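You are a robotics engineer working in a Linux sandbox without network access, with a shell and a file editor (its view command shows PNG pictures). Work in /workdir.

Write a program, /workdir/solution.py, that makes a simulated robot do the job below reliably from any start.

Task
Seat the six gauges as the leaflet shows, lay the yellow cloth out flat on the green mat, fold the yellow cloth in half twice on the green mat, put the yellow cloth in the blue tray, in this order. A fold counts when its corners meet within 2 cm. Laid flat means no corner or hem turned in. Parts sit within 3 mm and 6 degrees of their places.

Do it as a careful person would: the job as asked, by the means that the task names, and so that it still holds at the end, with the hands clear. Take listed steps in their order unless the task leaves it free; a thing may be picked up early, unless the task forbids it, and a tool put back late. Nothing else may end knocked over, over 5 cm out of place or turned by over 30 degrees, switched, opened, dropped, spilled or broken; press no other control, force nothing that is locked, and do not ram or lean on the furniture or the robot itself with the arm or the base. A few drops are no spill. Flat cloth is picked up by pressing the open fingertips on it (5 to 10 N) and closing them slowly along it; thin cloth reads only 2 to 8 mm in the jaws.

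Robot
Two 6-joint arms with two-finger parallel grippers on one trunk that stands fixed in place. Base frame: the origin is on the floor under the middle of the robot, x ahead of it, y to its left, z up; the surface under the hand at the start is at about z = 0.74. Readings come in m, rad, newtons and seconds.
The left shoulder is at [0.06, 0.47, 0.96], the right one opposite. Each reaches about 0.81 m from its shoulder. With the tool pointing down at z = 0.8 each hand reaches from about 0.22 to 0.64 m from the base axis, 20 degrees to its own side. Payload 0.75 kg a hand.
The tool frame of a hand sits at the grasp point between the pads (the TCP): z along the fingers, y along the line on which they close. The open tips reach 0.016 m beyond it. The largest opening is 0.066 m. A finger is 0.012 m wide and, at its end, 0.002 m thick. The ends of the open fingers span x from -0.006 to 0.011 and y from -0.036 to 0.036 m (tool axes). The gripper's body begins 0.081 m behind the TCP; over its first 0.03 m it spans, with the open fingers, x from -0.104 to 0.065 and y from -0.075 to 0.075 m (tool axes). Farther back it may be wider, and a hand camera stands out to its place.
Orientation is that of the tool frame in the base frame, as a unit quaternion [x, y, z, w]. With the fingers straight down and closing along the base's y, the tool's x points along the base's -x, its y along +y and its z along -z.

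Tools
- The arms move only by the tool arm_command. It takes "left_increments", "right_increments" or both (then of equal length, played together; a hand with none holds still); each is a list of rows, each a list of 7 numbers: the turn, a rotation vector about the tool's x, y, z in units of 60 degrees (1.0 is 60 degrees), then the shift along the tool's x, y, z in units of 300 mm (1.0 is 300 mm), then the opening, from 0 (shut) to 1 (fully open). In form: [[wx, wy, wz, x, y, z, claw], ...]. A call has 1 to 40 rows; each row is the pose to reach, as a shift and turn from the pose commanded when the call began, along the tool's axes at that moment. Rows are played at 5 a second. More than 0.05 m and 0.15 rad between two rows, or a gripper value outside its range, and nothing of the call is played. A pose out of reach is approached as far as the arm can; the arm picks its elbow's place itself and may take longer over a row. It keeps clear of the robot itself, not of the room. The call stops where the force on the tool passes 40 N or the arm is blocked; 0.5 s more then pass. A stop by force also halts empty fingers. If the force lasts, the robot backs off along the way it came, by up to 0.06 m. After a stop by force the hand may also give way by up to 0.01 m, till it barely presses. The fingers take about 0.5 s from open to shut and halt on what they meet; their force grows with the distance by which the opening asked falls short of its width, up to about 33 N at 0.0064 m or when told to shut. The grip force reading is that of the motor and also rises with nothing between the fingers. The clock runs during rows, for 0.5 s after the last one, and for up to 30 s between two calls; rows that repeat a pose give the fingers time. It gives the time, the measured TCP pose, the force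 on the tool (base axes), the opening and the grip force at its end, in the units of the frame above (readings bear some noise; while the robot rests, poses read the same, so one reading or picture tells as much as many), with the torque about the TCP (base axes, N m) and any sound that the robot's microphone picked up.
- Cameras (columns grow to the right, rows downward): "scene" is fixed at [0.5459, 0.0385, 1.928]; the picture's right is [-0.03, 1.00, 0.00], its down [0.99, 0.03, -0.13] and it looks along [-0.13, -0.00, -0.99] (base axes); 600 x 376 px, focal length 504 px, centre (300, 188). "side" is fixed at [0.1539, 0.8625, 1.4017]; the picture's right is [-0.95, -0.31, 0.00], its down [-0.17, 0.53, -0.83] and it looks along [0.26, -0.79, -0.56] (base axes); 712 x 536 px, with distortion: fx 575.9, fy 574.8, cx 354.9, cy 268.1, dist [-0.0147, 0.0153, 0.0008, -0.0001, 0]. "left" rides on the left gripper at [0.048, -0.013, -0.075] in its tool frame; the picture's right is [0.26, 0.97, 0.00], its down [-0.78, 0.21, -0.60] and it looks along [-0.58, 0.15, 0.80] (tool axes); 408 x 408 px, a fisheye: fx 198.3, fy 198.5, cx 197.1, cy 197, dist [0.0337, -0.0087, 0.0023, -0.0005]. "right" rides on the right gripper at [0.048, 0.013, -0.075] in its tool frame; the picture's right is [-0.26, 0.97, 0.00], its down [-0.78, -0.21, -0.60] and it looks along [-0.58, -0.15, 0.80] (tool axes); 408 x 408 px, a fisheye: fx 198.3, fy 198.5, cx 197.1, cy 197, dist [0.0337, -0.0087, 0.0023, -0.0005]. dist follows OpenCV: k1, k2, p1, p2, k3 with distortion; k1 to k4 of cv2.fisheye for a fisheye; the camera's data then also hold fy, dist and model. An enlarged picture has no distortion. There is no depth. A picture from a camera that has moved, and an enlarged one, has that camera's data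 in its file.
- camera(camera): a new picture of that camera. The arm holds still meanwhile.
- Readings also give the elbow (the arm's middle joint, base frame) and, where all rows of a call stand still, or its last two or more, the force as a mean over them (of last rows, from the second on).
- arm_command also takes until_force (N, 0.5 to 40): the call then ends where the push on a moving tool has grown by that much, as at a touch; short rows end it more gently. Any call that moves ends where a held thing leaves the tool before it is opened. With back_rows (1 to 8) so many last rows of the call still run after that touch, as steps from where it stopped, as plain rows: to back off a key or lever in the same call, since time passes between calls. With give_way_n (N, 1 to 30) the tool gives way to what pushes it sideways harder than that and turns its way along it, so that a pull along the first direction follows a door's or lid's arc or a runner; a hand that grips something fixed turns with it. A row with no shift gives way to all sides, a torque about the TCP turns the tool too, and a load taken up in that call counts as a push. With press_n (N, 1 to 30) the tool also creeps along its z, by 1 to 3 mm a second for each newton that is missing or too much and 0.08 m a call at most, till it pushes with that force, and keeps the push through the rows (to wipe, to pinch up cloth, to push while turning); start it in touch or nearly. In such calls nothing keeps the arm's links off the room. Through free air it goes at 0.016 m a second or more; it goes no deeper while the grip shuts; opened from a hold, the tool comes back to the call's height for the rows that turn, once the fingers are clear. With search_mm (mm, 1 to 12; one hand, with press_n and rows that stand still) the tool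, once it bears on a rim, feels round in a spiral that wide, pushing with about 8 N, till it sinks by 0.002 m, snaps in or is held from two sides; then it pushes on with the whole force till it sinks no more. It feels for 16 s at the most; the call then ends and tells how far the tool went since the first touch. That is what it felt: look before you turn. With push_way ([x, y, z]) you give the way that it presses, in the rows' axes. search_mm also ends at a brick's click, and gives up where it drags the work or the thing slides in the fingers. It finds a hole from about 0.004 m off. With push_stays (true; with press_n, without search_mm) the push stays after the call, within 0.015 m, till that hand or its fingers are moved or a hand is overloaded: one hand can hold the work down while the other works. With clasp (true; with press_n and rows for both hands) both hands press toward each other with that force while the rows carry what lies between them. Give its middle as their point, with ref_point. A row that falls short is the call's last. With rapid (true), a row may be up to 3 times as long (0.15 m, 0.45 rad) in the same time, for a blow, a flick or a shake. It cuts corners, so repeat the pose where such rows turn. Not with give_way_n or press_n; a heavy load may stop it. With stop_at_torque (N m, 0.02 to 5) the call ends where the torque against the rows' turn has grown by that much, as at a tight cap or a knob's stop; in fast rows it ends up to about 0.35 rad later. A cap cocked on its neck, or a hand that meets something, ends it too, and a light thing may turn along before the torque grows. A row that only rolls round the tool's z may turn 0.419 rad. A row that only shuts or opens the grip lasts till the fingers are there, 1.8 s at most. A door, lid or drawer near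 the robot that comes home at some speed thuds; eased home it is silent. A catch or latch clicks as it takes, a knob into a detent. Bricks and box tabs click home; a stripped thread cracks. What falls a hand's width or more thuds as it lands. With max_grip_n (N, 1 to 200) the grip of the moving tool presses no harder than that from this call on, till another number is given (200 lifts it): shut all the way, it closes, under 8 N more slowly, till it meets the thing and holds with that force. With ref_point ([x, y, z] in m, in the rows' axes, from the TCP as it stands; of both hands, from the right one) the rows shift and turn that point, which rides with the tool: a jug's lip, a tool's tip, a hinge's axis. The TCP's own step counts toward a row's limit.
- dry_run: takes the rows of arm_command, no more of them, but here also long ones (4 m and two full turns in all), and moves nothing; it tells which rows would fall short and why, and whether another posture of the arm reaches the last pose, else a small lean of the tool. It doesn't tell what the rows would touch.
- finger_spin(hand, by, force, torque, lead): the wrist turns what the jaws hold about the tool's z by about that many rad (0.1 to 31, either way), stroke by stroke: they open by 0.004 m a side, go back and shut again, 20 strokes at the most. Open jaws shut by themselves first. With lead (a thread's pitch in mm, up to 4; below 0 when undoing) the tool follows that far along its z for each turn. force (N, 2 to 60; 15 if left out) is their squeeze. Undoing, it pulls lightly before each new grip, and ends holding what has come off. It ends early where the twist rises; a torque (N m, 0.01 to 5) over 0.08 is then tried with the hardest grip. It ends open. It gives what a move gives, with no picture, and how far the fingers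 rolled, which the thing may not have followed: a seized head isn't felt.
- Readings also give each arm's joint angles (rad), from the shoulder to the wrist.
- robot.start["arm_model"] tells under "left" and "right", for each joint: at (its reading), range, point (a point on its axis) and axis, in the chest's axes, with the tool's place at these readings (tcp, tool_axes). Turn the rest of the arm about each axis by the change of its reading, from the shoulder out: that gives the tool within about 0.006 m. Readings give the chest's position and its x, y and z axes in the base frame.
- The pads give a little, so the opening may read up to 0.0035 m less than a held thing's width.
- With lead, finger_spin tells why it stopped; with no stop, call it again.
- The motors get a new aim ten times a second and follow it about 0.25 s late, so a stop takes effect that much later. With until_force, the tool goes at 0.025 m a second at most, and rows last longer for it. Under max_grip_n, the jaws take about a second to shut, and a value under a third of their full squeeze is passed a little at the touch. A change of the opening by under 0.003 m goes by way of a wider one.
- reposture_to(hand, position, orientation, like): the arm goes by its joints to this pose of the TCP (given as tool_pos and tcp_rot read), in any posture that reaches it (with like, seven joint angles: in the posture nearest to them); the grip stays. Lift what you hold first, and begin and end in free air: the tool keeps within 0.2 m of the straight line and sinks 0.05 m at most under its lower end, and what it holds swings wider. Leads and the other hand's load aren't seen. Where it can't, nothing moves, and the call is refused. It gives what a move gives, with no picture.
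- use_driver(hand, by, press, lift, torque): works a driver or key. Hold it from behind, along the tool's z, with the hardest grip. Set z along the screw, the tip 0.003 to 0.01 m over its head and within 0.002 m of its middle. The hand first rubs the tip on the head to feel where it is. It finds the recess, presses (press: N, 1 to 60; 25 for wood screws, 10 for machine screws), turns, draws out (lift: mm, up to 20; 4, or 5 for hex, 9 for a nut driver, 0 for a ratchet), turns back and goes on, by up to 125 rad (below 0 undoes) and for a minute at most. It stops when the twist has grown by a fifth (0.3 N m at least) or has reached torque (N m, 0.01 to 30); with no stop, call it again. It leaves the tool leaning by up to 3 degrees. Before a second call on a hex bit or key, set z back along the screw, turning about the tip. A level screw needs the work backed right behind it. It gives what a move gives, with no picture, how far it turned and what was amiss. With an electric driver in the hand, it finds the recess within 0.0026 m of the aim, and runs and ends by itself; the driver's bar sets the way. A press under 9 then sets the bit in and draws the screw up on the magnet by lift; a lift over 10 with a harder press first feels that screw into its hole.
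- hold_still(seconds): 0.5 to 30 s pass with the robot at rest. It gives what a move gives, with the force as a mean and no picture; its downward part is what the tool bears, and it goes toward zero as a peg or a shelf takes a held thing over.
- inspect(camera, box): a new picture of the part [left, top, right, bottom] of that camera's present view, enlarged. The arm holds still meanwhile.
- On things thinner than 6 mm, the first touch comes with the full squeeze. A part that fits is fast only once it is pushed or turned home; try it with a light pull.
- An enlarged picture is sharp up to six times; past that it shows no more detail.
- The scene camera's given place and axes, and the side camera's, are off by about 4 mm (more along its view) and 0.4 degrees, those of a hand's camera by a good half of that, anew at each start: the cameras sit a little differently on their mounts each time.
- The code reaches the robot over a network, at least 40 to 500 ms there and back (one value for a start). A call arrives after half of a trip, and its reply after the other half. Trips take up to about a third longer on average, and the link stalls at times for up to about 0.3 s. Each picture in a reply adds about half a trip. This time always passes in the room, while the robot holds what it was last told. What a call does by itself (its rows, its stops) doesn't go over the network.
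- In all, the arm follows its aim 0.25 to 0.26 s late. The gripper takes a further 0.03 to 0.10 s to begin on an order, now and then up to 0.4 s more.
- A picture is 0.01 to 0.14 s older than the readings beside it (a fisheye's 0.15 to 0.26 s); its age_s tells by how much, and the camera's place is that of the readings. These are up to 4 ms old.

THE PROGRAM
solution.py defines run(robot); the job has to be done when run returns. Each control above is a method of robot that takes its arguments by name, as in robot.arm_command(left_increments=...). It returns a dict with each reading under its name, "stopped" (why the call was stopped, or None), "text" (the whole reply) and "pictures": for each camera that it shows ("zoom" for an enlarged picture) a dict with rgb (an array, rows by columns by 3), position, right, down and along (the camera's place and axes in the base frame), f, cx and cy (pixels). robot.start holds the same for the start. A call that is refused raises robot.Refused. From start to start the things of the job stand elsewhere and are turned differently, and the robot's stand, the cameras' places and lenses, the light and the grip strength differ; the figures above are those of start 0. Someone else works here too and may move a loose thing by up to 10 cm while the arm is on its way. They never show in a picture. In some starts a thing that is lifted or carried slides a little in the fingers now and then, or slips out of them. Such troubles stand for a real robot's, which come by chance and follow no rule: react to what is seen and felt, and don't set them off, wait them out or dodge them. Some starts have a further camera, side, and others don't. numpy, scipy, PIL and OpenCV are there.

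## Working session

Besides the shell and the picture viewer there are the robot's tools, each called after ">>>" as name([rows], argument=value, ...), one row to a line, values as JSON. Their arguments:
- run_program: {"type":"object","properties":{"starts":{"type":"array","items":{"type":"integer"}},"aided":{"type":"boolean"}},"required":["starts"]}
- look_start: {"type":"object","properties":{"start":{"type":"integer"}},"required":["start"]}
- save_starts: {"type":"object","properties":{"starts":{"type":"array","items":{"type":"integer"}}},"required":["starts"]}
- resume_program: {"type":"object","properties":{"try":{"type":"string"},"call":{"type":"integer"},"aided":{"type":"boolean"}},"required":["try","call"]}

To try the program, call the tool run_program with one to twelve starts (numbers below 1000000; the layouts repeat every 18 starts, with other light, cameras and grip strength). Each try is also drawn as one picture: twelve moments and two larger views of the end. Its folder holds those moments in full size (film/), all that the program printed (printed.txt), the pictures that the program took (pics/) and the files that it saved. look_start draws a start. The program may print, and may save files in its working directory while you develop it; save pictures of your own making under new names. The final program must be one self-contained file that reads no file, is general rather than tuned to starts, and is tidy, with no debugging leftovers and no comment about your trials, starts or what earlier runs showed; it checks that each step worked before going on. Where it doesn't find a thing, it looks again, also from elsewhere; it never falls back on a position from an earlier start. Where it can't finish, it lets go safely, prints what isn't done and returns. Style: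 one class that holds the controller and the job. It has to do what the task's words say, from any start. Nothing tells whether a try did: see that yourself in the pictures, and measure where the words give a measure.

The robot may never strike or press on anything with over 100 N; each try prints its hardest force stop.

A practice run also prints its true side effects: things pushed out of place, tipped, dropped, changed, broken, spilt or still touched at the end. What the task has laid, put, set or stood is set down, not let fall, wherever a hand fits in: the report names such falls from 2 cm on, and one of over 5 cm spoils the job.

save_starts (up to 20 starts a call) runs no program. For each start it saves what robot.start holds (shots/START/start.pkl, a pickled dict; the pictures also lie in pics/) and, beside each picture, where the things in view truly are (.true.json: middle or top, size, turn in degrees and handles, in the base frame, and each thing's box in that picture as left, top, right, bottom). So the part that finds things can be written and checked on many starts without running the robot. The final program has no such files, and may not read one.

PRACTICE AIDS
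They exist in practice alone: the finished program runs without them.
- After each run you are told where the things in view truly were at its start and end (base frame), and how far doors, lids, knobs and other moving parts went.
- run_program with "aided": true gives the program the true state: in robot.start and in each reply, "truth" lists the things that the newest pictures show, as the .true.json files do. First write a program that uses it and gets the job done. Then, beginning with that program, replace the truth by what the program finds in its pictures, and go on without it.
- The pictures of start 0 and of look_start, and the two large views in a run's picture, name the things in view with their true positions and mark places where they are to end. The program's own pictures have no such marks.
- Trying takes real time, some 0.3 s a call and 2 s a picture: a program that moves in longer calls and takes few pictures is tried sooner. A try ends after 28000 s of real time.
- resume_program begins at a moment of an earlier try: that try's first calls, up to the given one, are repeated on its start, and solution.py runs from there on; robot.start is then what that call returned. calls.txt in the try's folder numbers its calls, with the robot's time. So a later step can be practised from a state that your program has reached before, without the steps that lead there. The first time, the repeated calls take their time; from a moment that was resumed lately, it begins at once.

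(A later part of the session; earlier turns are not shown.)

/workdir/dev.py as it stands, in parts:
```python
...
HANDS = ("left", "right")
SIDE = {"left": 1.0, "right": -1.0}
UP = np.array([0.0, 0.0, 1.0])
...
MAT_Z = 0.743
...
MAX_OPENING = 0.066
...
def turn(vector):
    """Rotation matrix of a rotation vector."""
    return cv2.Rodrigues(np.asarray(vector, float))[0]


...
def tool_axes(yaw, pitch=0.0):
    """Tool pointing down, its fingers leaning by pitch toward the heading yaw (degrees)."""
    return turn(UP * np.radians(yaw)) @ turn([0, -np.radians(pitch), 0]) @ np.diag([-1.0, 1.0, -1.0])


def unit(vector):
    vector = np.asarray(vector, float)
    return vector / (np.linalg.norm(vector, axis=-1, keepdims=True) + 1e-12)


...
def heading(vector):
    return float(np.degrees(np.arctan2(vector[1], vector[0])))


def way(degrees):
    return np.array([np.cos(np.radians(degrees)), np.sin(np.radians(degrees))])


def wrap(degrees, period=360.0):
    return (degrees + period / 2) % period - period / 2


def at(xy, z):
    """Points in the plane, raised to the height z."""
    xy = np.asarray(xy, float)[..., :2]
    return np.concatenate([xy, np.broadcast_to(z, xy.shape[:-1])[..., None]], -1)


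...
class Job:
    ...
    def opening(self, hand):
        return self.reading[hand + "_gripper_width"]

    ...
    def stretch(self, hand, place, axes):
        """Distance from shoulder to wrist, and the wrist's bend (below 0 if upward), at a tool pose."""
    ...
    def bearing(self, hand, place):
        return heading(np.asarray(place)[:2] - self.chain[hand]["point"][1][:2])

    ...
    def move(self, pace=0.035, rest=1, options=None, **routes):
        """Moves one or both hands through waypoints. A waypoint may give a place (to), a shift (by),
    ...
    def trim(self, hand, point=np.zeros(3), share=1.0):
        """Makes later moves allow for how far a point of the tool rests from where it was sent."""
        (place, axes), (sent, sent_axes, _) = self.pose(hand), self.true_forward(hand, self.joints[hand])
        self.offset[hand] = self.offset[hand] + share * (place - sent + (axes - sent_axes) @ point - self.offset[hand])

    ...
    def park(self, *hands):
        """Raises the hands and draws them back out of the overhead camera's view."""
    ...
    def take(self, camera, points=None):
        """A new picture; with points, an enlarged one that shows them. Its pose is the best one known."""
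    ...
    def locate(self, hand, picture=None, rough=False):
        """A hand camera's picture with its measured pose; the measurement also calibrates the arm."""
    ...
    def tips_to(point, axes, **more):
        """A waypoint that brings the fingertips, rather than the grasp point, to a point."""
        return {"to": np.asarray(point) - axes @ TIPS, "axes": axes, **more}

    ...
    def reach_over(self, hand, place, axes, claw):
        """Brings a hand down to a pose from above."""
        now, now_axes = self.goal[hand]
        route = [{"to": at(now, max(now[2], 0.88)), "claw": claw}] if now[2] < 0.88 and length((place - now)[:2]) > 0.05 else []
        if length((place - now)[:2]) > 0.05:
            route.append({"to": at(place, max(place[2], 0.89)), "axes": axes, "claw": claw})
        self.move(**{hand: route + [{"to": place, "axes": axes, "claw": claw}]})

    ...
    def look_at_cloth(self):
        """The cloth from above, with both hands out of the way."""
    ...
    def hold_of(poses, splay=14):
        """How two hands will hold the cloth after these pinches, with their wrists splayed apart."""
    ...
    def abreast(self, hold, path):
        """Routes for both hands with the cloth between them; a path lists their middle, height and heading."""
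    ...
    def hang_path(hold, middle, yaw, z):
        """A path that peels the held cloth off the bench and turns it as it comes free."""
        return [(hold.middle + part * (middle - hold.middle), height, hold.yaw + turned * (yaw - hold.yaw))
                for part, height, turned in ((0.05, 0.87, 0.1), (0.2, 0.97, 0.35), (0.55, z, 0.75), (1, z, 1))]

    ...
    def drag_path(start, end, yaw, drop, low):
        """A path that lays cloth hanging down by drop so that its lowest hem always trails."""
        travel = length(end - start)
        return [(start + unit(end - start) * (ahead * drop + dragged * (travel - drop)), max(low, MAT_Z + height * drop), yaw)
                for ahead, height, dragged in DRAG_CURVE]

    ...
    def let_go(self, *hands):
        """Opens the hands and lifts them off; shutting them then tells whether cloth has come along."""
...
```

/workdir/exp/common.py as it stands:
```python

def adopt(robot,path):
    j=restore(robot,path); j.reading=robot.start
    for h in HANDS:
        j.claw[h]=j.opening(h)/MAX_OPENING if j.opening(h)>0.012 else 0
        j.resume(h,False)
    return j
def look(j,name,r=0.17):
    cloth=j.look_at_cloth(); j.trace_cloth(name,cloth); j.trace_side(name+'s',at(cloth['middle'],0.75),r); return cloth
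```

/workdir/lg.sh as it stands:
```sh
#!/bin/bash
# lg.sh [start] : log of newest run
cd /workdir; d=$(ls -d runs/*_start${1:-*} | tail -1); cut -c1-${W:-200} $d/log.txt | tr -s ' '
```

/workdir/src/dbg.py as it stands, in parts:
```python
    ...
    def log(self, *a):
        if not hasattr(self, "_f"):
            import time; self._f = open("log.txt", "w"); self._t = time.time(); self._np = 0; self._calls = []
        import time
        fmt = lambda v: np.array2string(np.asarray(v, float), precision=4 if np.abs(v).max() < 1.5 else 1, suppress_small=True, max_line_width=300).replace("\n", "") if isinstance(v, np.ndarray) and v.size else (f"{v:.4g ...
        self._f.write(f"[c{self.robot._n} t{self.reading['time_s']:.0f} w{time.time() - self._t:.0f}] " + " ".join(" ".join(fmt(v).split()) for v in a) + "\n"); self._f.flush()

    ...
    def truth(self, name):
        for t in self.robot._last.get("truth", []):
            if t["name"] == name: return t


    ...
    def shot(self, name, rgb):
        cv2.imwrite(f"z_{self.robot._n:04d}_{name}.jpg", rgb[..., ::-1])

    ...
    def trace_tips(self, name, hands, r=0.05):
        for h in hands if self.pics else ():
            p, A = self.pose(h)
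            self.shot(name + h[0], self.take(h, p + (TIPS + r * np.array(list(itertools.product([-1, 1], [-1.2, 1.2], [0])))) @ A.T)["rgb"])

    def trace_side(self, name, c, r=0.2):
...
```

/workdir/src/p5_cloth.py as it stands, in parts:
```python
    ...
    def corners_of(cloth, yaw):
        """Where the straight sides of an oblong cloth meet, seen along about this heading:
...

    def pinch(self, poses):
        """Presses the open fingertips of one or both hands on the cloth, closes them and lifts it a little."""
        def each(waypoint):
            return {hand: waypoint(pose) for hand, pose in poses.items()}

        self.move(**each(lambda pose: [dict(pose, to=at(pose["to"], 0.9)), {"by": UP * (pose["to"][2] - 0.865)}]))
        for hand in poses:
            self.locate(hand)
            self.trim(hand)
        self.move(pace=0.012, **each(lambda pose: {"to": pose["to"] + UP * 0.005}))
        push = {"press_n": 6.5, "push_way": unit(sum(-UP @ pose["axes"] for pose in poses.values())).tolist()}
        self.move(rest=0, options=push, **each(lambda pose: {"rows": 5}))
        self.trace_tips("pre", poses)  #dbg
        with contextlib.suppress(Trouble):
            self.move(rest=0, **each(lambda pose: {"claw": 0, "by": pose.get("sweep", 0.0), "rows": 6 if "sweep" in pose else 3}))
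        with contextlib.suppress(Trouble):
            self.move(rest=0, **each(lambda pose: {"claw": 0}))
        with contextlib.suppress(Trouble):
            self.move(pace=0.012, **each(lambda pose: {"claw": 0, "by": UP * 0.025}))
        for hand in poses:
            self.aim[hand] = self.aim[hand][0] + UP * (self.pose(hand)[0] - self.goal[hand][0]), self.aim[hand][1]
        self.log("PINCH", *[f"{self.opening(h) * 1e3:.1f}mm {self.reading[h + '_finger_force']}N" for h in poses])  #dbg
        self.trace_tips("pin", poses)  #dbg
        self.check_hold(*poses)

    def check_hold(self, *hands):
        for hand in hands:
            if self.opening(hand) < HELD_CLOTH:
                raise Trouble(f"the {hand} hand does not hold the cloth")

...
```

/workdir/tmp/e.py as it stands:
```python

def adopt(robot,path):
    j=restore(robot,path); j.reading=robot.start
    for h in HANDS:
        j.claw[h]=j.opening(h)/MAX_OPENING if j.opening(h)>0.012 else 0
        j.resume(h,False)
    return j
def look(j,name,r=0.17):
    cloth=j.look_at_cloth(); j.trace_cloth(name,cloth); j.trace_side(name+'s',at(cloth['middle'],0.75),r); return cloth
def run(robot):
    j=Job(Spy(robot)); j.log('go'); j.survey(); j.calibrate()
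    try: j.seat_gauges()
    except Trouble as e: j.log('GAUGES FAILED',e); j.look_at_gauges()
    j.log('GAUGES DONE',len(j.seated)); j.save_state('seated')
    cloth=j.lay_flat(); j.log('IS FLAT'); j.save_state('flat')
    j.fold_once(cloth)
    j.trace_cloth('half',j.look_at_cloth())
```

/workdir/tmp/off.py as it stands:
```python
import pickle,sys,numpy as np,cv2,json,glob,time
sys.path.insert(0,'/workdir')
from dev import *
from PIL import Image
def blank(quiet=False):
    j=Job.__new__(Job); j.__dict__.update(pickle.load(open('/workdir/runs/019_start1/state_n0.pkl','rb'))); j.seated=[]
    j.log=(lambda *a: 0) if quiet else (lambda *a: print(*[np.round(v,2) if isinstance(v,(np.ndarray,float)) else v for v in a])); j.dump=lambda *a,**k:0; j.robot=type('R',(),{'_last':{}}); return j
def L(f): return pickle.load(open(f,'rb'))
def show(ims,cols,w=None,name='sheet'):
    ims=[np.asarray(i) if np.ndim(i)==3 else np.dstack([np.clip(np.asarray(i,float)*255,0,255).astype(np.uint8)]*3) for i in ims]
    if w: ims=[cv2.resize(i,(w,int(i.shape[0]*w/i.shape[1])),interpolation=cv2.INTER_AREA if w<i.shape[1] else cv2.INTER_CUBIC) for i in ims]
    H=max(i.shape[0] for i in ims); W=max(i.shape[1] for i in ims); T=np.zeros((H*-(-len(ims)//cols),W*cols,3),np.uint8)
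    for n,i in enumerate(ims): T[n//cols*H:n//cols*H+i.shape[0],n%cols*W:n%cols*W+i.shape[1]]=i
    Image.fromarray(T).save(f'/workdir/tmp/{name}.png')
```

```bash
cd /workdir && python3 - <<'EOF'
s=open('src/p5_cloth.py').read()
old=s[s.index('    def pinch(self, poses):'):s.index('    def check_hold')]
new='''    def press(self, force, **routes):
        """Moves hands through waypoints while their fingertips press down on the bench."""
        down = unit(sum(-UP @ self.goal[hand][1] for hand in routes))
        self.move(pace=0.01, rest=0, options={"press_n": force, "push_way": down.tolist()}, **routes)

    def touch_down(self, poses, force):
        """Brings the fingertips of one or both hands down on the bench from above."""
        self.move(**{hand: [dict(pose, to=at(pose["to"], 0.9)), {"by": UP * (pose["to"][2] - 0.865)}] for hand, pose in poses.items()})
        for hand in poses:
            self.locate(hand)
            self.trim(hand)
        self.move(pace=0.012, **{hand: {"to": pose["to"] + UP * 0.005} for hand, pose in poses.items()})
        self.press(force, **{hand: {"rows": 5} for hand in poses})

    def lift_off(self, *hands, by=0.025):
        """Raises hands that have pressed on the bench, and takes up the height that the pressing has left them at."""
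        with contextlib.suppress(Trouble):
            self.move(pace=0.012, **{hand: {"by": UP * by} for hand in hands})
        for hand in hands:
            self.aim[hand] = self.aim[hand][0] + UP * (self.pose(hand)[0] - self.goal[hand][0]), self.aim[hand][1]

    def pinch(self, poses):
        """Presses the open fingertips of one or both hands on the cloth, closes them and lifts it a little."""
        self.touch_down(poses, 6.5)
        self.trace_tips("pre", poses)  #dbg
        with contextlib.suppress(Trouble):
            self.move(rest=0, **{hand: {"claw": 0, "by": pose.get("sweep", 0.0), "rows": 6 if "sweep" in pose else 3}
                                 for hand, pose in poses.items()})
        self.claw.update({hand: 0 for hand in poses})
        with contextlib.suppress(Trouble):
            self.move(rest=0, **{hand: {"claw": 0} for hand in poses})
        self.lift_off(*poses)
        self.log("PINCH", *[f"{self.opening(h) * 1e3:.1f}mm {self.reading[h + '_finger_force']}N" for h in poses])  #dbg
        self.trace_tips("pin", poses)  #dbg
        self.check_hold(*poses)

'''
s=s.replace(old,new); open('src/p5_cloth.py','w').write(s)
EOF
cat >> exp/common.py <<'EOF'
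def lean_pose(j,hand,point,yaws,claw,tilt=0,out=None):
    best=None
    for yaw in yaws:
        for pitch in range(8,48,2):
            A=tool_axes(yaw,pitch)
            if tilt: A=turn(np.cross(UP,at(way(out),0))*np.radians(tilt))@A
            pose=j.tips_to(at(point,MAT_Z),A,claw=claw/MAX_OPENING)
            d,b=j.stretch(hand,pose['to'],A)
            roll=abs(wrap(yaw-j.bearing(hand,point)))
            if 0.26<d<0.568 and 0.4<b<2 and roll<110:
                c=pitch+0.1*roll
                if best is None or c<best[0]: best=c,pose
                break
    return best[1]
def skid(j,hand,corner,out,tilt=7,lead=0.018):
    pose=lean_pose(j,hand,corner,[out+90,out-90],0.066,tilt,out); A=pose['axes']
    o=at(way(out),0); y=A[:,1]*np.sign(A[:,1]@o)
    pose=j.tips_to(at(corner,MAT_Z)+lead*o-0.033*y,A,claw=1.0)
    j.touch_down({hand:pose},3); j.trace_tips('sk0',[hand],0.06)
    j.press(3,**{hand:{'claw':0.012/0.066,'by':0.027*y,'rows':6}}); j.trace_tips('sk1',[hand],0.06)
    j.lift_off(hand,by=0.05)
def drag(j,hand,point,steps,yaws,claw=0.0,force=3):
    j.touch_down({hand:lean_pose(j,hand,point,yaws,claw)},force); j.trace_tips('dr0',[hand],0.06)
    for s in steps:
        j.press(force,**{hand:{'by':at(s,0)}}); j.trace_tips('dr1',[hand],0.06)
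    j.lift_off(hand,by=0.05)
EOF
cat > exp/e25.py <<'EOF'
def run(robot):
    j=adopt(robot,'/workdir/runs/048_start57/state_n202.pkl'); j.pics=True
    c=look(j,'a'); k=j.corners_of(c,0)
    skid(j,'right',k[1],-135); skid(j,'left',k[0],135)
    p=c['outline'][np.argmax(c['outline']@way(45))]
    drag(j,'left',p-0.005*way(45),[-0.03*way(45)],[-45])
    c=look(j,'b')
EOF
cat go.sh zs.py; ./go.sh e25; grep -n "" runs/048_start57/calls.txt | sed -n 200,206p | cut -c1-100
```

```text
#!/bin/bash
cd /workdir; cat exp/common.py exp/$1.py > tmp/e.py; python3 build.py tmp/e.py; python3 -m py_compile solution.py
"""zs.py RUNGLOB [cols] [w] [pattern]: sheet of z_*.jpg shots"""
import sys; sys.path.insert(0,'/workdir/tmp')
from off import *
a=sys.argv+[None]*4
F=sorted(glob.glob(f'/workdir/runs/{a[1]}*/z_*{a[4] or ""}*')); ims=[]
w=int(a[3] or 300)
for f in F:
    i=np.array(Image.open(f)); i=cv2.resize(i,(w,int(i.shape[0]*w/i.shape[1])),interpolation=cv2.INTER_AREA); cv2.putText(i,f.split('start')[1].split('/')[0]+':'+f.split('z_')[-1][:-4].lstrip('0'),(2,12),0,0.45,(255,255,255),1); ims.append(i)
show(ims,int(a[2] or 6))
200:200 348.3 s camera
201:201 348.4 s inspect
202:202 348.6 s inspect
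203:203 353.6 s arm_command
204:204 353.7 s camera
205:205 354.1 s camera
206:206 355.8 s arm_command
```

>>> resume_program(try="048_start57", call=202, aided=true)

```text
start 57: the program ran to its end; ended at 388 s after 34 calls; force stops 0; side effects: none; picture: runs/049_start57/film.png
truly, at the start (base frame, m): green plug gauge middle [0.359, 0.158, 0.778], turned 139.0 degrees; orange plug gauge middle [0.404, 0.239, 0.778], turned 56.0 degrees; blue plug gauge middle [0.359, 0.373, 0.778], turned 77.0 degrees; black plug gauge middle [0.493, 0.293, 0.778], turned -75.0 degrees; small ring gauge middle [0.341, 0.297, 0.748], turned 77.0 degrees; large ring gauge middle [0.483, 0.192, 0.75], turned -92.0 degrees; yellow cloth middle [0.414, -0.431, 0.757], its own corners [[0.323, -0.428, 0.741], [0.391, -0.515, 0.742], [0.428, -0.516, 0.77], [0.453, -0.298, 0.742]], 28% lying open; green mat top [0.511, -0.08, 0.743], turned 90.0 degrees; cloth tray top [0.636, -0.415, 0.744], turned -90.0 degrees; gauge stand middle [0.586, 0.255, 0.762], turned -90.0 degrees
truly, at the end (base frame, m): green plug gauge middle [0.617, 0.331, 0.792], turned -148.0 degrees; orange plug gauge middle [0.617, 0.283, 0.792], turned 113.0 degrees; blue plug gauge middle [0.617, 0.233, 0.792], turned 152.0 degrees; black plug gauge middle [0.617, 0.181, 0.792], turned -10.0 degrees; small ring gauge middle [0.561, 0.303, 0.778], turned 93.0 degrees; large ring gauge middle [0.562, 0.211, 0.78], turned -86.0 degrees; yellow cloth middle [0.46, -0.088, 0.745], its own corners [[0.321, 0.059, 0.752], [0.322, -0.224, 0.759], [0.602, -0.239, 0.747], [0.584, 0.042, 0.744]], 96% lying open; green mat top [0.511, -0.08, 0.743], turned 90.0 degrees; cloth tray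 top [0.636, -0.415, 0.744], turned -90.0 degrees
```

```bash
cd /workdir && W=170 ./lg.sh | cut -d' ' -f1,4- | grep -v "locate\|dump\|STATE\|tray"; python3 zs.py 049 5 320
```

```text
[c3 CLOTH a area 0.938 rect [292.7 298.8] 0 mid [-0.0363 -0.0002]
[c3 TRUE 0.96 0.759 gaps [271. 412. 278. 275. 372. 285.] z [ 6. 16. 3. 1.]
[c6 mv 20 r:[0.328,-0.213,0.798] e[-5.0,2.5,0.3] F[2,4,6] w65.8 g0.0
[c8 mv 4 r:[0.333,-0.216,0.767] e[-0.3,-1.0,-1.1] F[-2,-2,6] w65.8 g0.1
[c9 mv 5 r:[0.333,-0.216,0.763] e[0.0,-0.8,-4.8] F[-4,-2,15] w66.0 g0.8 {'press_n': 3, 'push_way': [0.138135725769764, -0.1218693434050256, 0.9828867607217467]}
[c11 mv 6 r:[0.319,-0.228,0.762] e[4.3,6.3,-2.4] F[12,12,-3] w12.7 g2.3 {'press_n': 3, 'push_way': [0.138135725769764, -0.1218693434050256, 0.9828867607217467]}
[c13 mv 6 r:[0.314,-0.235,0.807] e[0.0,-0.9,-7.5] F[-3,-3,-12] w12.0 g0.0
[c14 mv 13 l:[0.339,0.059,0.801] e[-5.8,-1.8,2.5] F[0,-2,5] w65.5 g0.1
[c16 mv 4 l:[0.346,0.059,0.769] e[0.7,-2.0,1.2] F[2,-2,5] w65.5 g0.0
[c17 mv 5 l:[0.346,0.058,0.764] e[1.0,-2.2,-3.6] F[-2,3,14] w66.0 g0.6 {'press_n': 3, 'push_way': [0.138135725769764, -0.12186934340502562, 0.9828867607217467]}
[c19 mv 6 l:[0.33,0.074,0.761] e[4.3,-5.1,-3.3] F[12,-15,-2] w11.0 g0.0 {'press_n': 3, 'push_way': [0.138135725769764, -0.12186934340502562, 0.9828867607217467]
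[c21 mv 6 l:[0.325,0.078,0.801] e[-0.9,-1.1,-13.4] F[1,0,-10] w12.0 g0.1
[c22 mv 18 l:[0.591,0.068,0.791] e[-0.3,0.3,-1.2] F[-1,1,6] w0.0 g17.6
[c24 mv 4 l:[0.592,0.067,0.765] e[1.1,-0.8,2.3] F[-17,12,6] w0.0 g17.2
[c25 mv 5 l:[0.594,0.065,0.762] e[2.7,-2.6,-0.7] F[-16,12,12] w0.0 g17.3 {'press_n': 3, 'push_way': [0.5299192642326749, 0.0, 0.8480480961555779]}
[c27 mv 3 l:[0.582,0.053,0.762] e[12.6,6.3,-0.6] F[23,-12,-4] w0.0 g16.8 {'press_n': 3, 'push_way': [0.5299192642326749, 0.0, 0.8480480961555779]}
[c29 mv 6 l:[0.567,0.043,0.797] e[-2.6,-3.7,-15.7] F[0,0,-9] w0.0 g17.8
[c30 mv 20 l:[0.156,0.224,1.066] e[6.4,4.3,6.0] F[5,-11,4] w0.0 g17.4 r:[0.156,-0.226,1.061] e[5.9,-6.4,0.9] F[5,12,5] w12.0 g0.0
[c33 CLOTH b area 0.9438 rect [300. 300.4] -1 mid [-0.0514 -0.0116]
[c33 TRUE 0.96 0.761 gaps [283. 410. 264. 281. 374. 282.] z [ 9. 16. 4. 1.]
```

View /workdir/tmp/sheet.png

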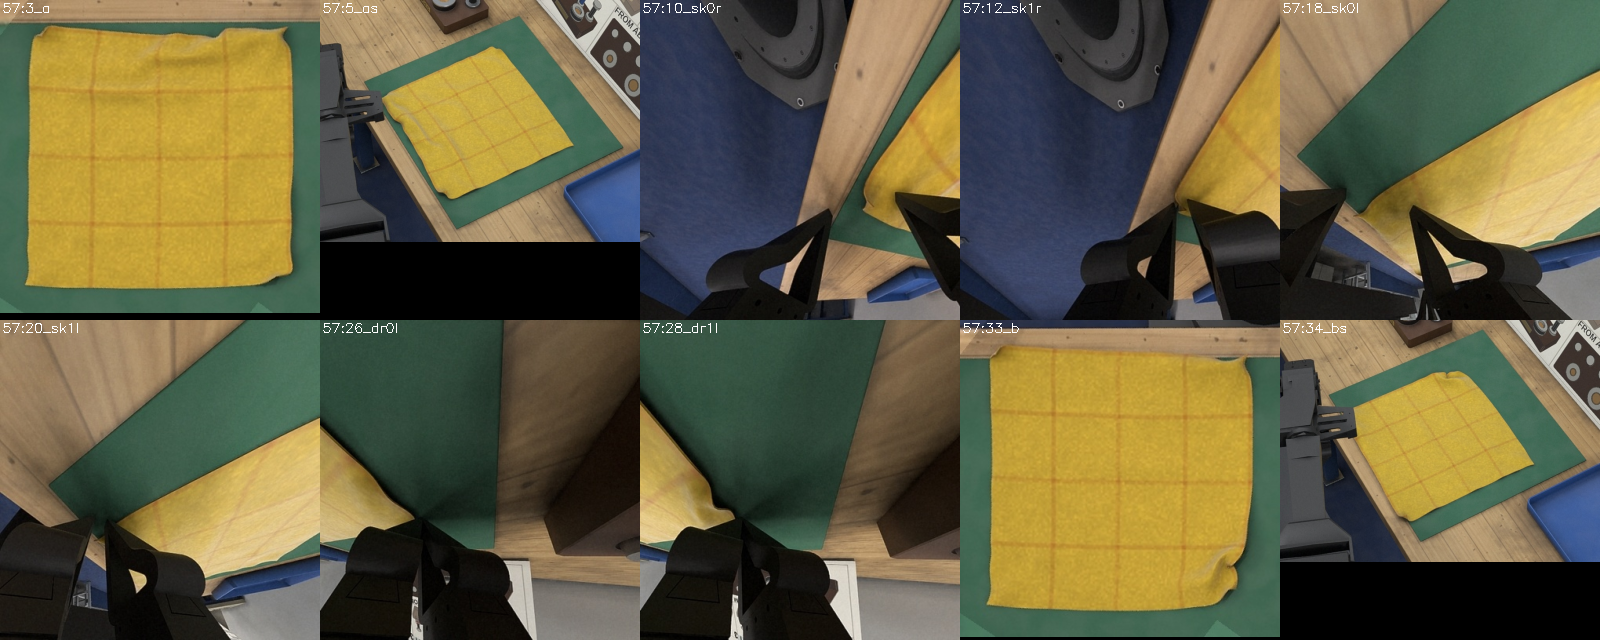

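```bash
cd /workdir && cat >> exp/common.py <<'EOF'
def close_up(j,hand,p,name,yaw=None,pitch=35,r=0.03):
    yaw=j.bearing(hand,p) if yaw is None else yaw
    pose=j.tips_to(at(p-0.055*way(yaw),0.775),tool_axes(yaw,pitch))
    j.reach_over(hand,pose['to'],pose['axes'],1.0)
    j.shot(name,j.take(hand,at(p,0.75)+r*np.array(list(itertools.product([-1,1],[-1,1],[-.4,.4]))))['rgb'])
def corners(j,name=''):
    j.take('scene'); t=j.truth('yellow cloth')
    if t: j.log('K',name,t['lies_open'],*[str(np.round((np.array(k)-at(j.mat,MAT_Z))*1e3).astype(int).tolist()) for k in t['own_corners']])
EOF
cat > exp/e25.py <<'EOF'
def run(robot):
    j=adopt(robot,'/workdir/runs/048_start57/state_n202.pkl'); j.pics=True
    c=j.look_at_cloth(); k=j.corners_of(c,0); corners(j)
    close_up(j,'right',k[1],'nr',pitch=25); close_up(j,'right',k[1],'nr2',-40,25); j.park('right')
    close_up(j,'left',k[0],'nl',pitch=25); close_up(j,'left',k[3],'fl',pitch=40);  close_up(j,'left',k[3],'fl2',-80,pitch=40)
    hold=lean_pose(j,'left',k[1]+[0.04,0.17],[-20],0.03); j.touch_down({'left':hold},5)
    p=k[1]+0.04*way(45); pose=lean_pose(j,'right',p,[-45],0)
    j.touch_down({'right':pose},2); z=j.pose('right')[0][2]; j.lift_off('right',by=0.015)
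    j.move(right={'to':at(pose['to'],z+0.006)}); j.trim('right'); j.move(right={'to':at(pose['to'],z+0.006)})
    for n in range(4):
        j.move(pace=0.01,right={'by':at(0.013*way(-135),0)}); j.log('h',j.pose('right')[0][2]-z); j.trace_tips('s',['right'],0.035); corners(j)
    j.lift_off('left','right',by=0.05)
    look(j,'b')
EOF
./go.sh e25
```

```text
(no output)
```

>>> resume_program(try="048_start57", call=202, aided=true)

```text
start 57: the program crashed; ended at 354 s after 7 calls; force stops 0; side effects: none; picture: runs/050_start57/film.png
truly, at the start (base frame, m): green plug gauge middle [0.359, 0.158, 0.778], turned 139.0 degrees; orange plug gauge middle [0.404, 0.239, 0.778], turned 56.0 degrees; blue plug gauge middle [0.359, 0.373, 0.778], turned 77.0 degrees; black plug gauge middle [0.493, 0.293, 0.778], turned -75.0 degrees; small ring gauge middle [0.341, 0.297, 0.748], turned 77.0 degrees; large ring gauge middle [0.483, 0.192, 0.75], turned -92.0 degrees; yellow cloth middle [0.414, -0.431, 0.757], its own corners [[0.323, -0.428, 0.741], [0.391, -0.515, 0.742], [0.428, -0.516, 0.77], [0.453, -0.298, 0.742]], 28% lying open; green mat top [0.511, -0.08, 0.743], turned 90.0 degrees; cloth tray top [0.636, -0.415, 0.744], turned -90.0 degrees; gauge stand middle [0.586, 0.255, 0.762], turned -90.0 degrees
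truly, at the end (base frame, m): green plug gauge middle [0.617, 0.331, 0.792], turned -148.0 degrees; orange plug gauge middle [0.617, 0.283, 0.792], turned 113.0 degrees; blue plug gauge middle [0.617, 0.233, 0.792], turned 152.0 degrees; black plug gauge middle [0.617, 0.181, 0.792], turned -10.0 degrees; small ring gauge middle [0.561, 0.303, 0.778], turned 93.0 degrees; large ring gauge middle [0.562, 0.211, 0.78], turned -86.0 degrees; yellow cloth middle [0.472, -0.078, 0.745], its own corners [[0.328, 0.065, 0.749], [0.341, -0.206, 0.759], [0.615, -0.23, 0.746], [0.606, 0.055, 0.744]], 96% lying open; green mat top [0.511, -0.08, 0.743], turned 90.0 degrees; cloth tray top [0.636, -0.415, 0.744], turned -90.0 degrees; blue tray middle [0.636, -0.415, 0.755], turned -90.0 degrees
Traceback (most recent call last):
  File "solution.py", line 1815, in run
    close_up(j,'right',k[1],'nr',pitch=25); close_up(j,'right',k[1],'nr2',-40,25); j.park('right')
                                            ~~~~~~~~^^^^^^^^^^^^^^^^^^^^^^^^^^^^^
  File "solution.py", line 1807, in close_up
    j.reach_over(hand,pose['to'],pose['axes'],1.0)
    ~~~~~~~~~~~~^^^^^^^^^^^^^^^^^^^^^^^^^^^^^^^^^^
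  File "solution.py", line 761, in reach_over
    self.move(**{hand: route + [{"to": place, "axes": axes, "claw": claw}]})
    ~~~~~~~~~^^^^^^^^^^^^^^^^^^^^^^^^^^^^^^^^^^^^^^^^^^^^^^^^^^^^^^^^^^^^^^^
  File "solution.py", line 300, in move
    self.play(aims, rest, options or {})
    ~~~~~~~~~^^^^^^^^^^^^^^^^^^^^^^^^^^^
  File "solution.py", line 331, in play
    raise Trouble(self.reading["stopped"] or "a pose is out of reach")
<run_path>.Trouble: a pose is out of reach
```

```bash
cd /workdir && W=170 ./lg.sh | cut -d' ' -f1,4- | grep -v "locate\|dump\|STATE\|tray\| mv "; python3 zs.py 050 4 400
```

```text
[c4 K 0.96 [-180, 144, 6] [-167, -127, 16] [107, -151, 3] [98, 134, 1]
```

View /workdir/tmp/sheet.png

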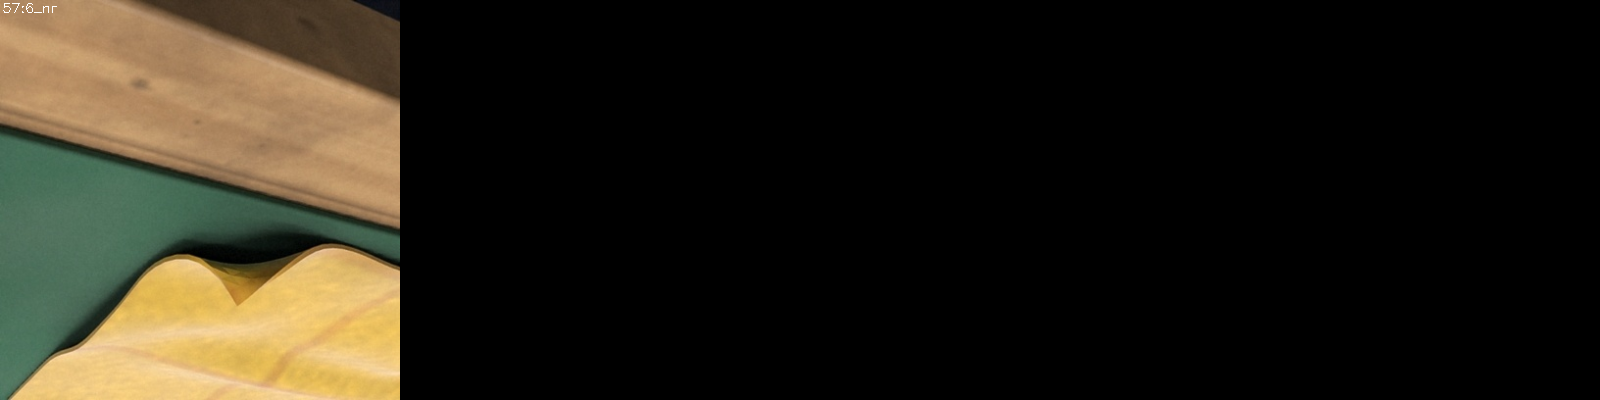

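```bash
cd /workdir && sed -i "s/close_up(j,'right',k\[1\],'nr',pitch=25); close_up(j,'right',k\[1\],'nr2',-40,25); j.park('right')//; s/  close_up(j,'left',k\[3\],'fl2',-80,pitch=40)//" exp/e25.py && ./go.sh e25
```

```text
(no output)
```

>>> resume_program(try="048_start57", call=202, aided=true)

```text
start 57: the program ran to its end; ended at 387 s after 38 calls; force stops 0; side effects: none; picture: runs/051_start57/film.png
truly, at the start (base frame, m): green plug gauge middle [0.359, 0.158, 0.778], turned 139.0 degrees; orange plug gauge middle [0.404, 0.239, 0.778], turned 56.0 degrees; blue plug gauge middle [0.359, 0.373, 0.778], turned 77.0 degrees; black plug gauge middle [0.493, 0.293, 0.778], turned -75.0 degrees; small ring gauge middle [0.341, 0.297, 0.748], turned 77.0 degrees; large ring gauge middle [0.483, 0.192, 0.75], turned -92.0 degrees; yellow cloth middle [0.414, -0.431, 0.757], its own corners [[0.323, -0.428, 0.741], [0.391, -0.515, 0.742], [0.428, -0.516, 0.77], [0.453, -0.298, 0.742]], 28% lying open; green mat top [0.511, -0.08, 0.743], turned 90.0 degrees; cloth tray top [0.636, -0.415, 0.744], turned -90.0 degrees; gauge stand middle [0.586, 0.255, 0.762], turned -90.0 degrees
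truly, at the end (base frame, m): green plug gauge middle [0.617, 0.331, 0.792], turned -148.0 degrees; orange plug gauge middle [0.617, 0.283, 0.792], turned 113.0 degrees; blue plug gauge middle [0.617, 0.233, 0.792], turned 152.0 degrees; black plug gauge middle [0.617, 0.181, 0.792], turned -10.0 degrees; small ring gauge middle [0.561, 0.303, 0.778], turned 93.0 degrees; large ring gauge middle [0.562, 0.211, 0.78], turned -86.0 degrees; yellow cloth middle [0.471, -0.078, 0.745], its own corners [[0.327, 0.063, 0.75], [0.332, -0.213, 0.761], [0.615, -0.23, 0.746], [0.606, 0.055, 0.744]], 96% lying open; green mat top [0.511, -0.08, 0.743], turned 90.0 degrees; cloth tray top [0.636, -0.415, 0.744], turned -90.0 degrees
```

```bash
cd /workdir && W=170 ./lg.sh | cut -d' ' -f1,4- | grep -v "locate\|dump\|STATE\|tray\| mv "; python3 zs.py 051 4 400
```

```text
[c4 K 0.96 [-180, 144, 6] [-167, -127, 16] [107, -151, 3] [98, 134, 1]
[c20 h 0.003249
[c22 K 0.96 [-182, 141, 6] [-172, -131, 15] [107, -151, 3] [98, 134, 1]
[c23 h 0.003654
[c25 K 0.96 [-182, 141, 6] [-184, -137, 11] [107, -151, 3] [98, 134, 1]
[c26 h 0.003361
[c28 K 0.96 [-182, 141, 6] [-186, -138, 8] [107, -151, 3] [98, 134, 1]
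[c29 h 0.003757
[c31 K 0.96 [-182, 141, 6] [-176, -134, 18] [107, -151, 3] [98, 134, 1]
[c36 CLOTH b area 0.9443 rect [295.2 298.3] -1 mid [-0.0374 -0.0004]
[c36 TRUE 0.96 0.761 gaps [276. 411. 279. 284. 384. 285.] z [ 7. 18. 3. 1.]
```

View /workdir/tmp/sheet.png

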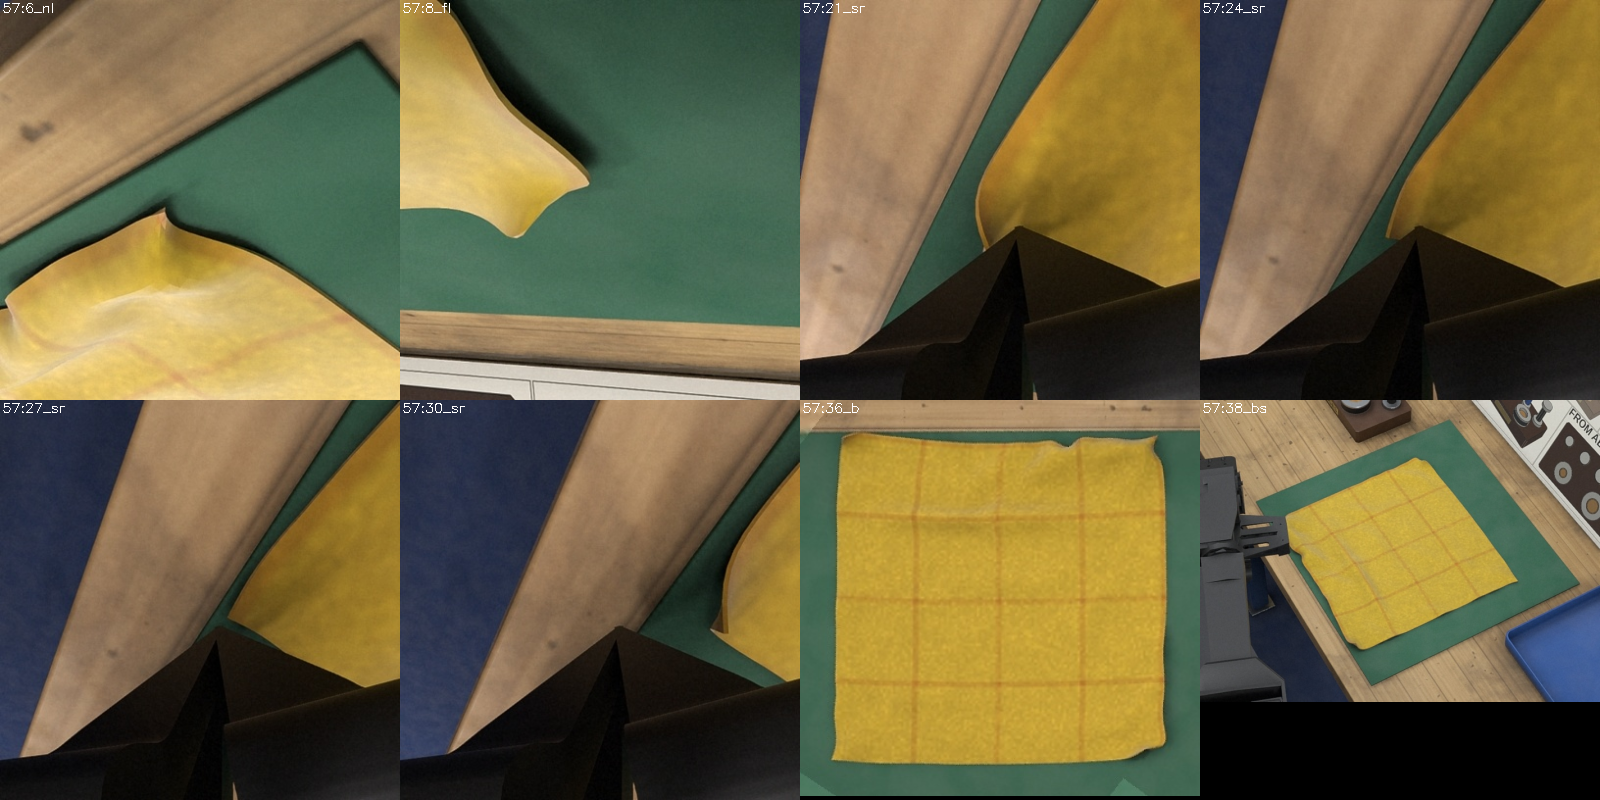

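```bash
cd /workdir && cat > exp/e25.py <<'EOF'
def run(robot):
    j=adopt(robot,'/workdir/runs/048_start57/state_n202.pkl'); j.pics=True
    c=j.look_at_cloth(); k=j.corners_of(c,0); corners(j)
    hold=lean_pose(j,'left',k[1]+[0.04,0.17],[-20],0.03); j.touch_down({'left':hold},5)
    for secs,far in (0,0.026),(20,0.026),(0,0.02):
        p=k[1]+0.04*way(45); pose=lean_pose(j,'right',p,[-45],0)
        j.touch_down({'right':pose},2); z=j.pose('right')[0][2]; j.lift_off('right',by=0.015)
        j.move(right={'to':at(pose['to'],z+0.006)}); j.trim('right'); j.move(right={'to':at(pose['to'],z+0.006)})
        j.move(pace=0.01,right={'by':at(far*way(-135),0)}); j.log('h',j.pose('right')[0][2]-z); corners(j,'hover')
        j.press(6,right={'rows':6}); j.trace_tips('p',['right'],0.035); corners(j,'pressed')
        if secs: j.robot.hold_still(seconds=secs)
        j.lift_off('right',by=0.05); corners(j,'lifted')
        j.robot.hold_still(seconds=25); corners(j,'later')
    j.lift_off('left',by=0.05)
    look(j,'b')
EOF
./go.sh e25
```

```text
(no output)
```

>>> resume_program(try="048_start57", call=202, aided=true)

```text
start 57: the program ran to its end; ended at 508 s after 64 calls; force stops 0; side effects: none; picture: runs/052_start57/film.png
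truly, at the start (base frame, m): green plug gauge middle [0.359, 0.158, 0.778], turned 139.0 degrees; orange plug gauge middle [0.404, 0.239, 0.778], turned 56.0 degrees; blue plug gauge middle [0.359, 0.373, 0.778], turned 77.0 degrees; black plug gauge middle [0.493, 0.293, 0.778], turned -75.0 degrees; small ring gauge middle [0.341, 0.297, 0.748], turned 77.0 degrees; large ring gauge middle [0.483, 0.192, 0.75], turned -92.0 degrees; yellow cloth middle [0.414, -0.431, 0.757], its own corners [[0.323, -0.428, 0.741], [0.391, -0.515, 0.742], [0.428, -0.516, 0.77], [0.453, -0.298, 0.742]], 28% lying open; green mat top [0.511, -0.08, 0.743], turned 90.0 degrees; cloth tray top [0.636, -0.415, 0.744], turned -90.0 degrees; gauge stand middle [0.586, 0.255, 0.762], turned -90.0 degrees
truly, at the end (base frame, m): green plug gauge middle [0.617, 0.331, 0.792], turned -148.0 degrees; orange plug gauge middle [0.617, 0.283, 0.792], turned 113.0 degrees; blue plug gauge middle [0.617, 0.233, 0.792], turned 152.0 degrees; black plug gauge middle [0.617, 0.181, 0.792], turned -10.0 degrees; small ring gauge middle [0.561, 0.303, 0.778], turned 93.0 degrees; large ring gauge middle [0.562, 0.211, 0.78], turned -86.0 degrees; yellow cloth middle [0.471, -0.078, 0.745], its own corners [[0.328, 0.065, 0.75], [0.334, -0.212, 0.76], [0.615, -0.23, 0.746], [0.606, 0.055, 0.744]], 97% lying open; green mat top [0.511, -0.08, 0.743], turned 90.0 degrees; cloth tray top [0.636, -0.415, 0.744], turned -90.0 degrees
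```

```bash
cd /workdir && W=170 ./lg.sh | cut -d' ' -f1,4- | grep -v "locate\|dump\|STATE\|tray\| mv "
```

```text
[c4 K 0.96 [-180, 144, 6] [-167, -127, 16] [107, -151, 3] [98, 134, 1]
[c16 h 0.003793
[c17 K hover 0.96 [-181, 143, 6] [-181, -137, 13] [107, -151, 3] [98, 134, 1]
[c20 K pressed 0.96 [-181, 143, 6] [-178, -134, 13] [107, -151, 3] [98, 134, 1]
[c22 K lifted 0.96 [-181, 143, 6] [-173, -132, 18] [107, -151, 3] [98, 134, 1]
[c24 K later 0.96 [-181, 143, 6] [-173, -132, 18] [107, -151, 3] [98, 134, 1]
[c32 h 0.003944
[c33 K hover 0.97 [-181, 143, 6] [-182, -137, 14] [107, -151, 3] [98, 134, 1]
[c36 K pressed 0.97 [-181, 143, 6] [-178, -134, 13] [107, -151, 3] [98, 134, 1]
[c39 K lifted 0.96 [-181, 143, 6] [-174, -132, 17] [107, -151, 3] [98, 134, 1]
[c41 K later 0.96 [-181, 143, 6] [-174, -132, 17] [107, -151, 3] [98, 134, 1]
[c49 h 0.004047
[c50 K hover 0.96 [-181, 143, 6] [-175, -134, 17] [107, -151, 3] [98, 134, 1]
[c53 K pressed 0.96 [-181, 143, 6] [-176, -134, 15] [107, -151, 3] [98, 134, 1]
[c55 K lifted 0.97 [-181, 143, 6] [-174, -133, 17] [107, -151, 3] [98, 134, 1]
[c57 K later 0.97 [-181, 143, 6] [-174, -133, 17] [107, -151, 3] [98, 134, 1]
[c62 CLOTH b area 0.9504 rect [296.1 297.8] -1 mid [-0.0383 -0.0004]
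[c62 TRUE 0.97 0.76 gaps [277. 412. 278. 282. 381. 285.] z [ 7. 17. 3. 1.]
```

```bash
cd /workdir && cat >> exp/common.py <<'EOF'
def dart_lay(j,k,d=0.03,op=0.044,pitch=20,outward=False,extra=0.002):
    poses={}; yaw0=wrap(heading(k[0]-k[1])-90)
    for h,c in zip(HANDS,k):
        inw=yaw0-45*SIDE[h]; p=c+d*way(inw)
        pt=next(q for q in range(pitch,47,2) if j.stretch(h,j.tips_to(at(p,MAT_Z),tool_axes(inw,q))['to'],tool_axes(inw,q))[0]<0.565)
        poses[h]=j.tips_to(at(p,MAT_Z),tool_axes(inw,pt),claw=op/MAX_OPENING,sweep=at(-SIDE[h]*way(yaw0+90)*op*0.354,0))
    hold=j.hold_of(poses)._replace(axes={h:turn(-UP*np.radians(yaw0))@poses[h]['axes'] for h in HANDS})
    j.log('span',hold.span)
    y=j.mat[1]; far=np.array([j.mat[0]+0.16,y]); near=np.array([j.mat[0]-0.15,y])
    if outward: far,near=np.array([j.mat[0]-0.2,y]),np.array([j.mat[0]+0.1,y])
    j.pinch(poses); j.trace_side('lift',at(hold.middle,0.77),0.15)
    j.move(pace=0.03,rest=4,**j.abreast(hold,j.hang_path(hold,far,0,1.06))); j.trace_side('hang',at(far,0.92),0.2); corners(j,'hang')
    path=j.drag_path(far,near,0,0.265,0.755)
    j.move(pace=0.022,**j.abreast(hold,path[:-2])); j.trace_side('low',at(near,0.77),0.15)
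    j.move(pace=0.015,**j.abreast(hold,path[-2:])); j.trace_side('end',at(near,0.77),0.15)
    if outward: return j.let_go(*HANDS)
    j.press(4,**{h:{'rows':6} for h in HANDS}); j.trace_tips('down',HANDS)
    j.press(4,**{h:{'rows':6,'claw':(op+extra)/MAX_OPENING,'by':UP*0+at(SIDE[h]*way(90)*op*0.354,0)} for h in HANDS}); j.trace_tips('open',HANDS)
    j.lift_off(*HANDS,by=0.06)
EOF
cat > exp/e26.py <<'EOF'
def run(robot):
    j=adopt(robot,'/workdir/runs/048_start54/state_flat.pkl'); j.pics=True
    c=look(j,'a'); k=j.corners_of(c,0); corners(j)
    dart_lay(j,k)
    c=look(j,'b'); corners(j)
EOF
./go.sh e26; ./lg.sh 54 > /dev/null; W=150; tail -12 runs/048_start54/log.txt | cut -c1-170
```

```text
[c245 t402 w584] mv 4 l:[0.463,0.111,0.763] e[-1.1,1.9,-1.3] F[-4,5,7] w55.1 g0.6 r:[0.449,-0.164,0.765] e[0.3,1.4,0.6] F[6,2,6] w54.8 g0.0
[c246 t403 w586] mv 5 l:[0.464,0.111,0.762] e[-0.6,1.7,-1.7] F[-2,4,14] w55.4 g1.9 r:[0.449,-0.163,0.763] e[0.7,1.5,-0.7] F[0,-2,16] w55.4 g1.1 {'press_n': 6.5, 'push_way
[c247 t410 w596] mv 3 l:[0.465,0.107,0.762] e[0.0,-1.5,-2.0] F[-7,5,10] w2.6 g9.5 r:[0.447,-0.159,0.763] e[-1.8,5.4,-0.8] F[0,0,15] w3.3 g9.7
[c248 t411 w597] mv 1 l:[0.465,0.107,0.762] e[0.0,-1.5,-2.0] F[-7,5,10] w2.6 g9.4 r:[0.447,-0.159,0.763] e[-1.8,5.4,-0.8] F[-1,2,15] w3.3 g9.8
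[c249 t412 w599] mv 4 l:[0.463,0.108,0.78] e[-1.4,-0.7,-8.9] F[-1,2,-8] w2.6 g9.3 r:[0.443,-0.164,0.776] e[-5.8,0.7,-13.1] F[-3,0,-10] w2.6 g7.3
[c249 t412 w599] PINCH 2.6mm 9.3N 2.6mm 7.3N
[c250 t416 w607] mv 16 l:[0.453,0.161,0.909] e[-1.6,-0.4,2.9] F[16,-12,-2] w2.6 g8.9 r:[0.588,-0.073,0.906] e[-2.1,3.2,2.6] F[-18,-12,0] w2.3 g7.0
[c251 t420 w618] mv 16 l:[0.311,0.022,0.774] e[1.7,1.5,3.5] F[-6,13,5] w2.6 g8.7 r:[0.502,-0.171,0.775] e[-0.5,0.8,4.8] F[24,15,-6] w2.3 g6.5
[c252 t421 w619] mv 2 l:[0.312,0.021,0.774] e[2.2,-0.4,3.5] F[-4,5,3] w36.6 g0.2 r:[0.502,-0.171,0.775] e[-0.2,0.5,5.1] F[7,5,-6] w36.3 g0.0
[c253 t423 w620] mv 5 l:[0.31,0.021,0.843] e[0.6,-0.1,3.0] F[-1,2,-8] w0.0 g21.3 r:[0.501,-0.172,0.843] e[-1.4,-0.7,3.1] F[-3,-2,-10] w0.0 g19.3
[c254 t427 w622] mv 19 l:[0.151,0.216,1.063] e[0.9,-3.8,3.5] F[5,-12,4] w0.0 g21.4 r:[0.151,-0.22,1.062] e[0.6,-0.3,1.7] F[5,15,4] w0.0 g19.2
[c255 t427 w623] tray [ 0.5854 -0.367 ] 0 (0.2019999921321869, 0.20399996638298035)
```

>>> resume_program(try="048_start54", call=241, aided=true)

```text
start 54: the program crashed; ended at 408 s after 18 calls; force stops 0; side effects: gauge cloth is still touched; picture: runs/053_start54/film.png
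truly, at the start (base frame, m): green plug gauge middle [0.396, 0.455, 0.778], turned 117.0 degrees; orange plug gauge middle [0.448, 0.182, 0.778], turned -88.0 degrees; blue plug gauge middle [0.429, 0.287, 0.778], turned 132.0 degrees; black plug gauge middle [0.367, 0.279, 0.778], turned -102.0 degrees; small ring gauge middle [0.382, 0.208, 0.748], turned -111.0 degrees; large ring gauge middle [0.416, 0.368, 0.75], turned -20.0 degrees; yellow cloth middle [0.371, -0.418, 0.763], its own corners [[0.287, -0.414, 0.754], [0.326, -0.486, 0.742], [0.335, -0.471, 0.775], [0.435, -0.321, 0.741]], 20% lying open; green mat top [0.461, -0.03, 0.743], turned 90.0 degrees; cloth tray top [0.586, -0.365, 0.744], turned -90.0 degrees; gauge stand middle [0.536, 0.305, 0.762], turned -90.0 degrees; blue tray middle [0.586, -0.365, 0.755], turned -90.0 degrees; leaflet middle [0.784, -0.017, 0.873], turned -93.0 degrees
truly, at the end (base frame, m): green plug gauge middle [0.562, 0.38, 0.792], turned 107.0 degrees; orange plug gauge middle [0.563, 0.332, 0.792], turned -66.0 degrees; blue plug gauge middle [0.564, 0.282, 0.792], turned 148.0 degrees; black plug gauge middle [0.565, 0.23, 0.792], turned -34.0 degrees; small ring gauge middle [0.508, 0.351, 0.778], turned -126.0 degrees; large ring gauge middle [0.51, 0.259, 0.78], turned 10.0 degrees; yellow cloth middle [0.452, -0.028, 0.747], its own corners [[0.315, 0.107, 0.774], [0.599, 0.113, 0.744], [0.589, -0.175, 0.744], [0.302, -0.151, 0.75]], 91% lying open; green mat top [0.461, -0.03, 0.743], turned 90.0 degrees; cloth tray top [0.586, -0.365, 0.744], turned -90.0 degrees; gauge stand middle [0.534, 0.304, 0.762], turned -89.0 degrees; blue tray middle [0.586, -0.365, 0.755], turned -90.0 degrees
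Traceback (most recent call last):
  File "solution.py", line 1834, in run
    dart_lay(j,k)
    ~~~~~~~~^^^^^
  File "solution.py", line 1822, in dart_lay
    j.pinch(poses); j.trace_side('lift',at(hold.middle,0.77),0.15)
    ~~~~~~~^^^^^^^
  File "solution.py", line 1373, in pinch
    self.check_hold(*poses)
    ~~~~~~~~~~~~~~~^^^^^^^^
  File "solution.py", line 1378, in check_hold
    raise Trouble(f"the {hand} hand does not hold the cloth")
<run_path>.Trouble: the right hand does not hold the cloth
```

```bash
cd /workdir && cat > sl.sh <<'EOF'
#!/bin/bash
# short log of the newest run
W=${W:-170} /workdir/lg.sh $1 | cut -d' ' -f1,4- | grep -v "locate\|dump\|STATE\|tray \| mv "
EOF
chmod +x sl.sh; ./sl.sh; python3 zs.py 053 5 320
```

```text
[c3 CLOTH a area 0.9505 rect [296.4 302.3] -3 mid [-0.0073 0.0053]
[c3 TRUE 0.96 0.759 gaps [295. 400. 292. 275. 409. 283.] z [7. 1. 4. 1.]
[c6 K 0.96 [-139, 158, 7] [155, 139, 1] [133, -135, 4] [-150, -134, 1]
[c6 span 0.2107
[c16 PINCH 2.3mm 26.9N 0.0mm 21.5N
```

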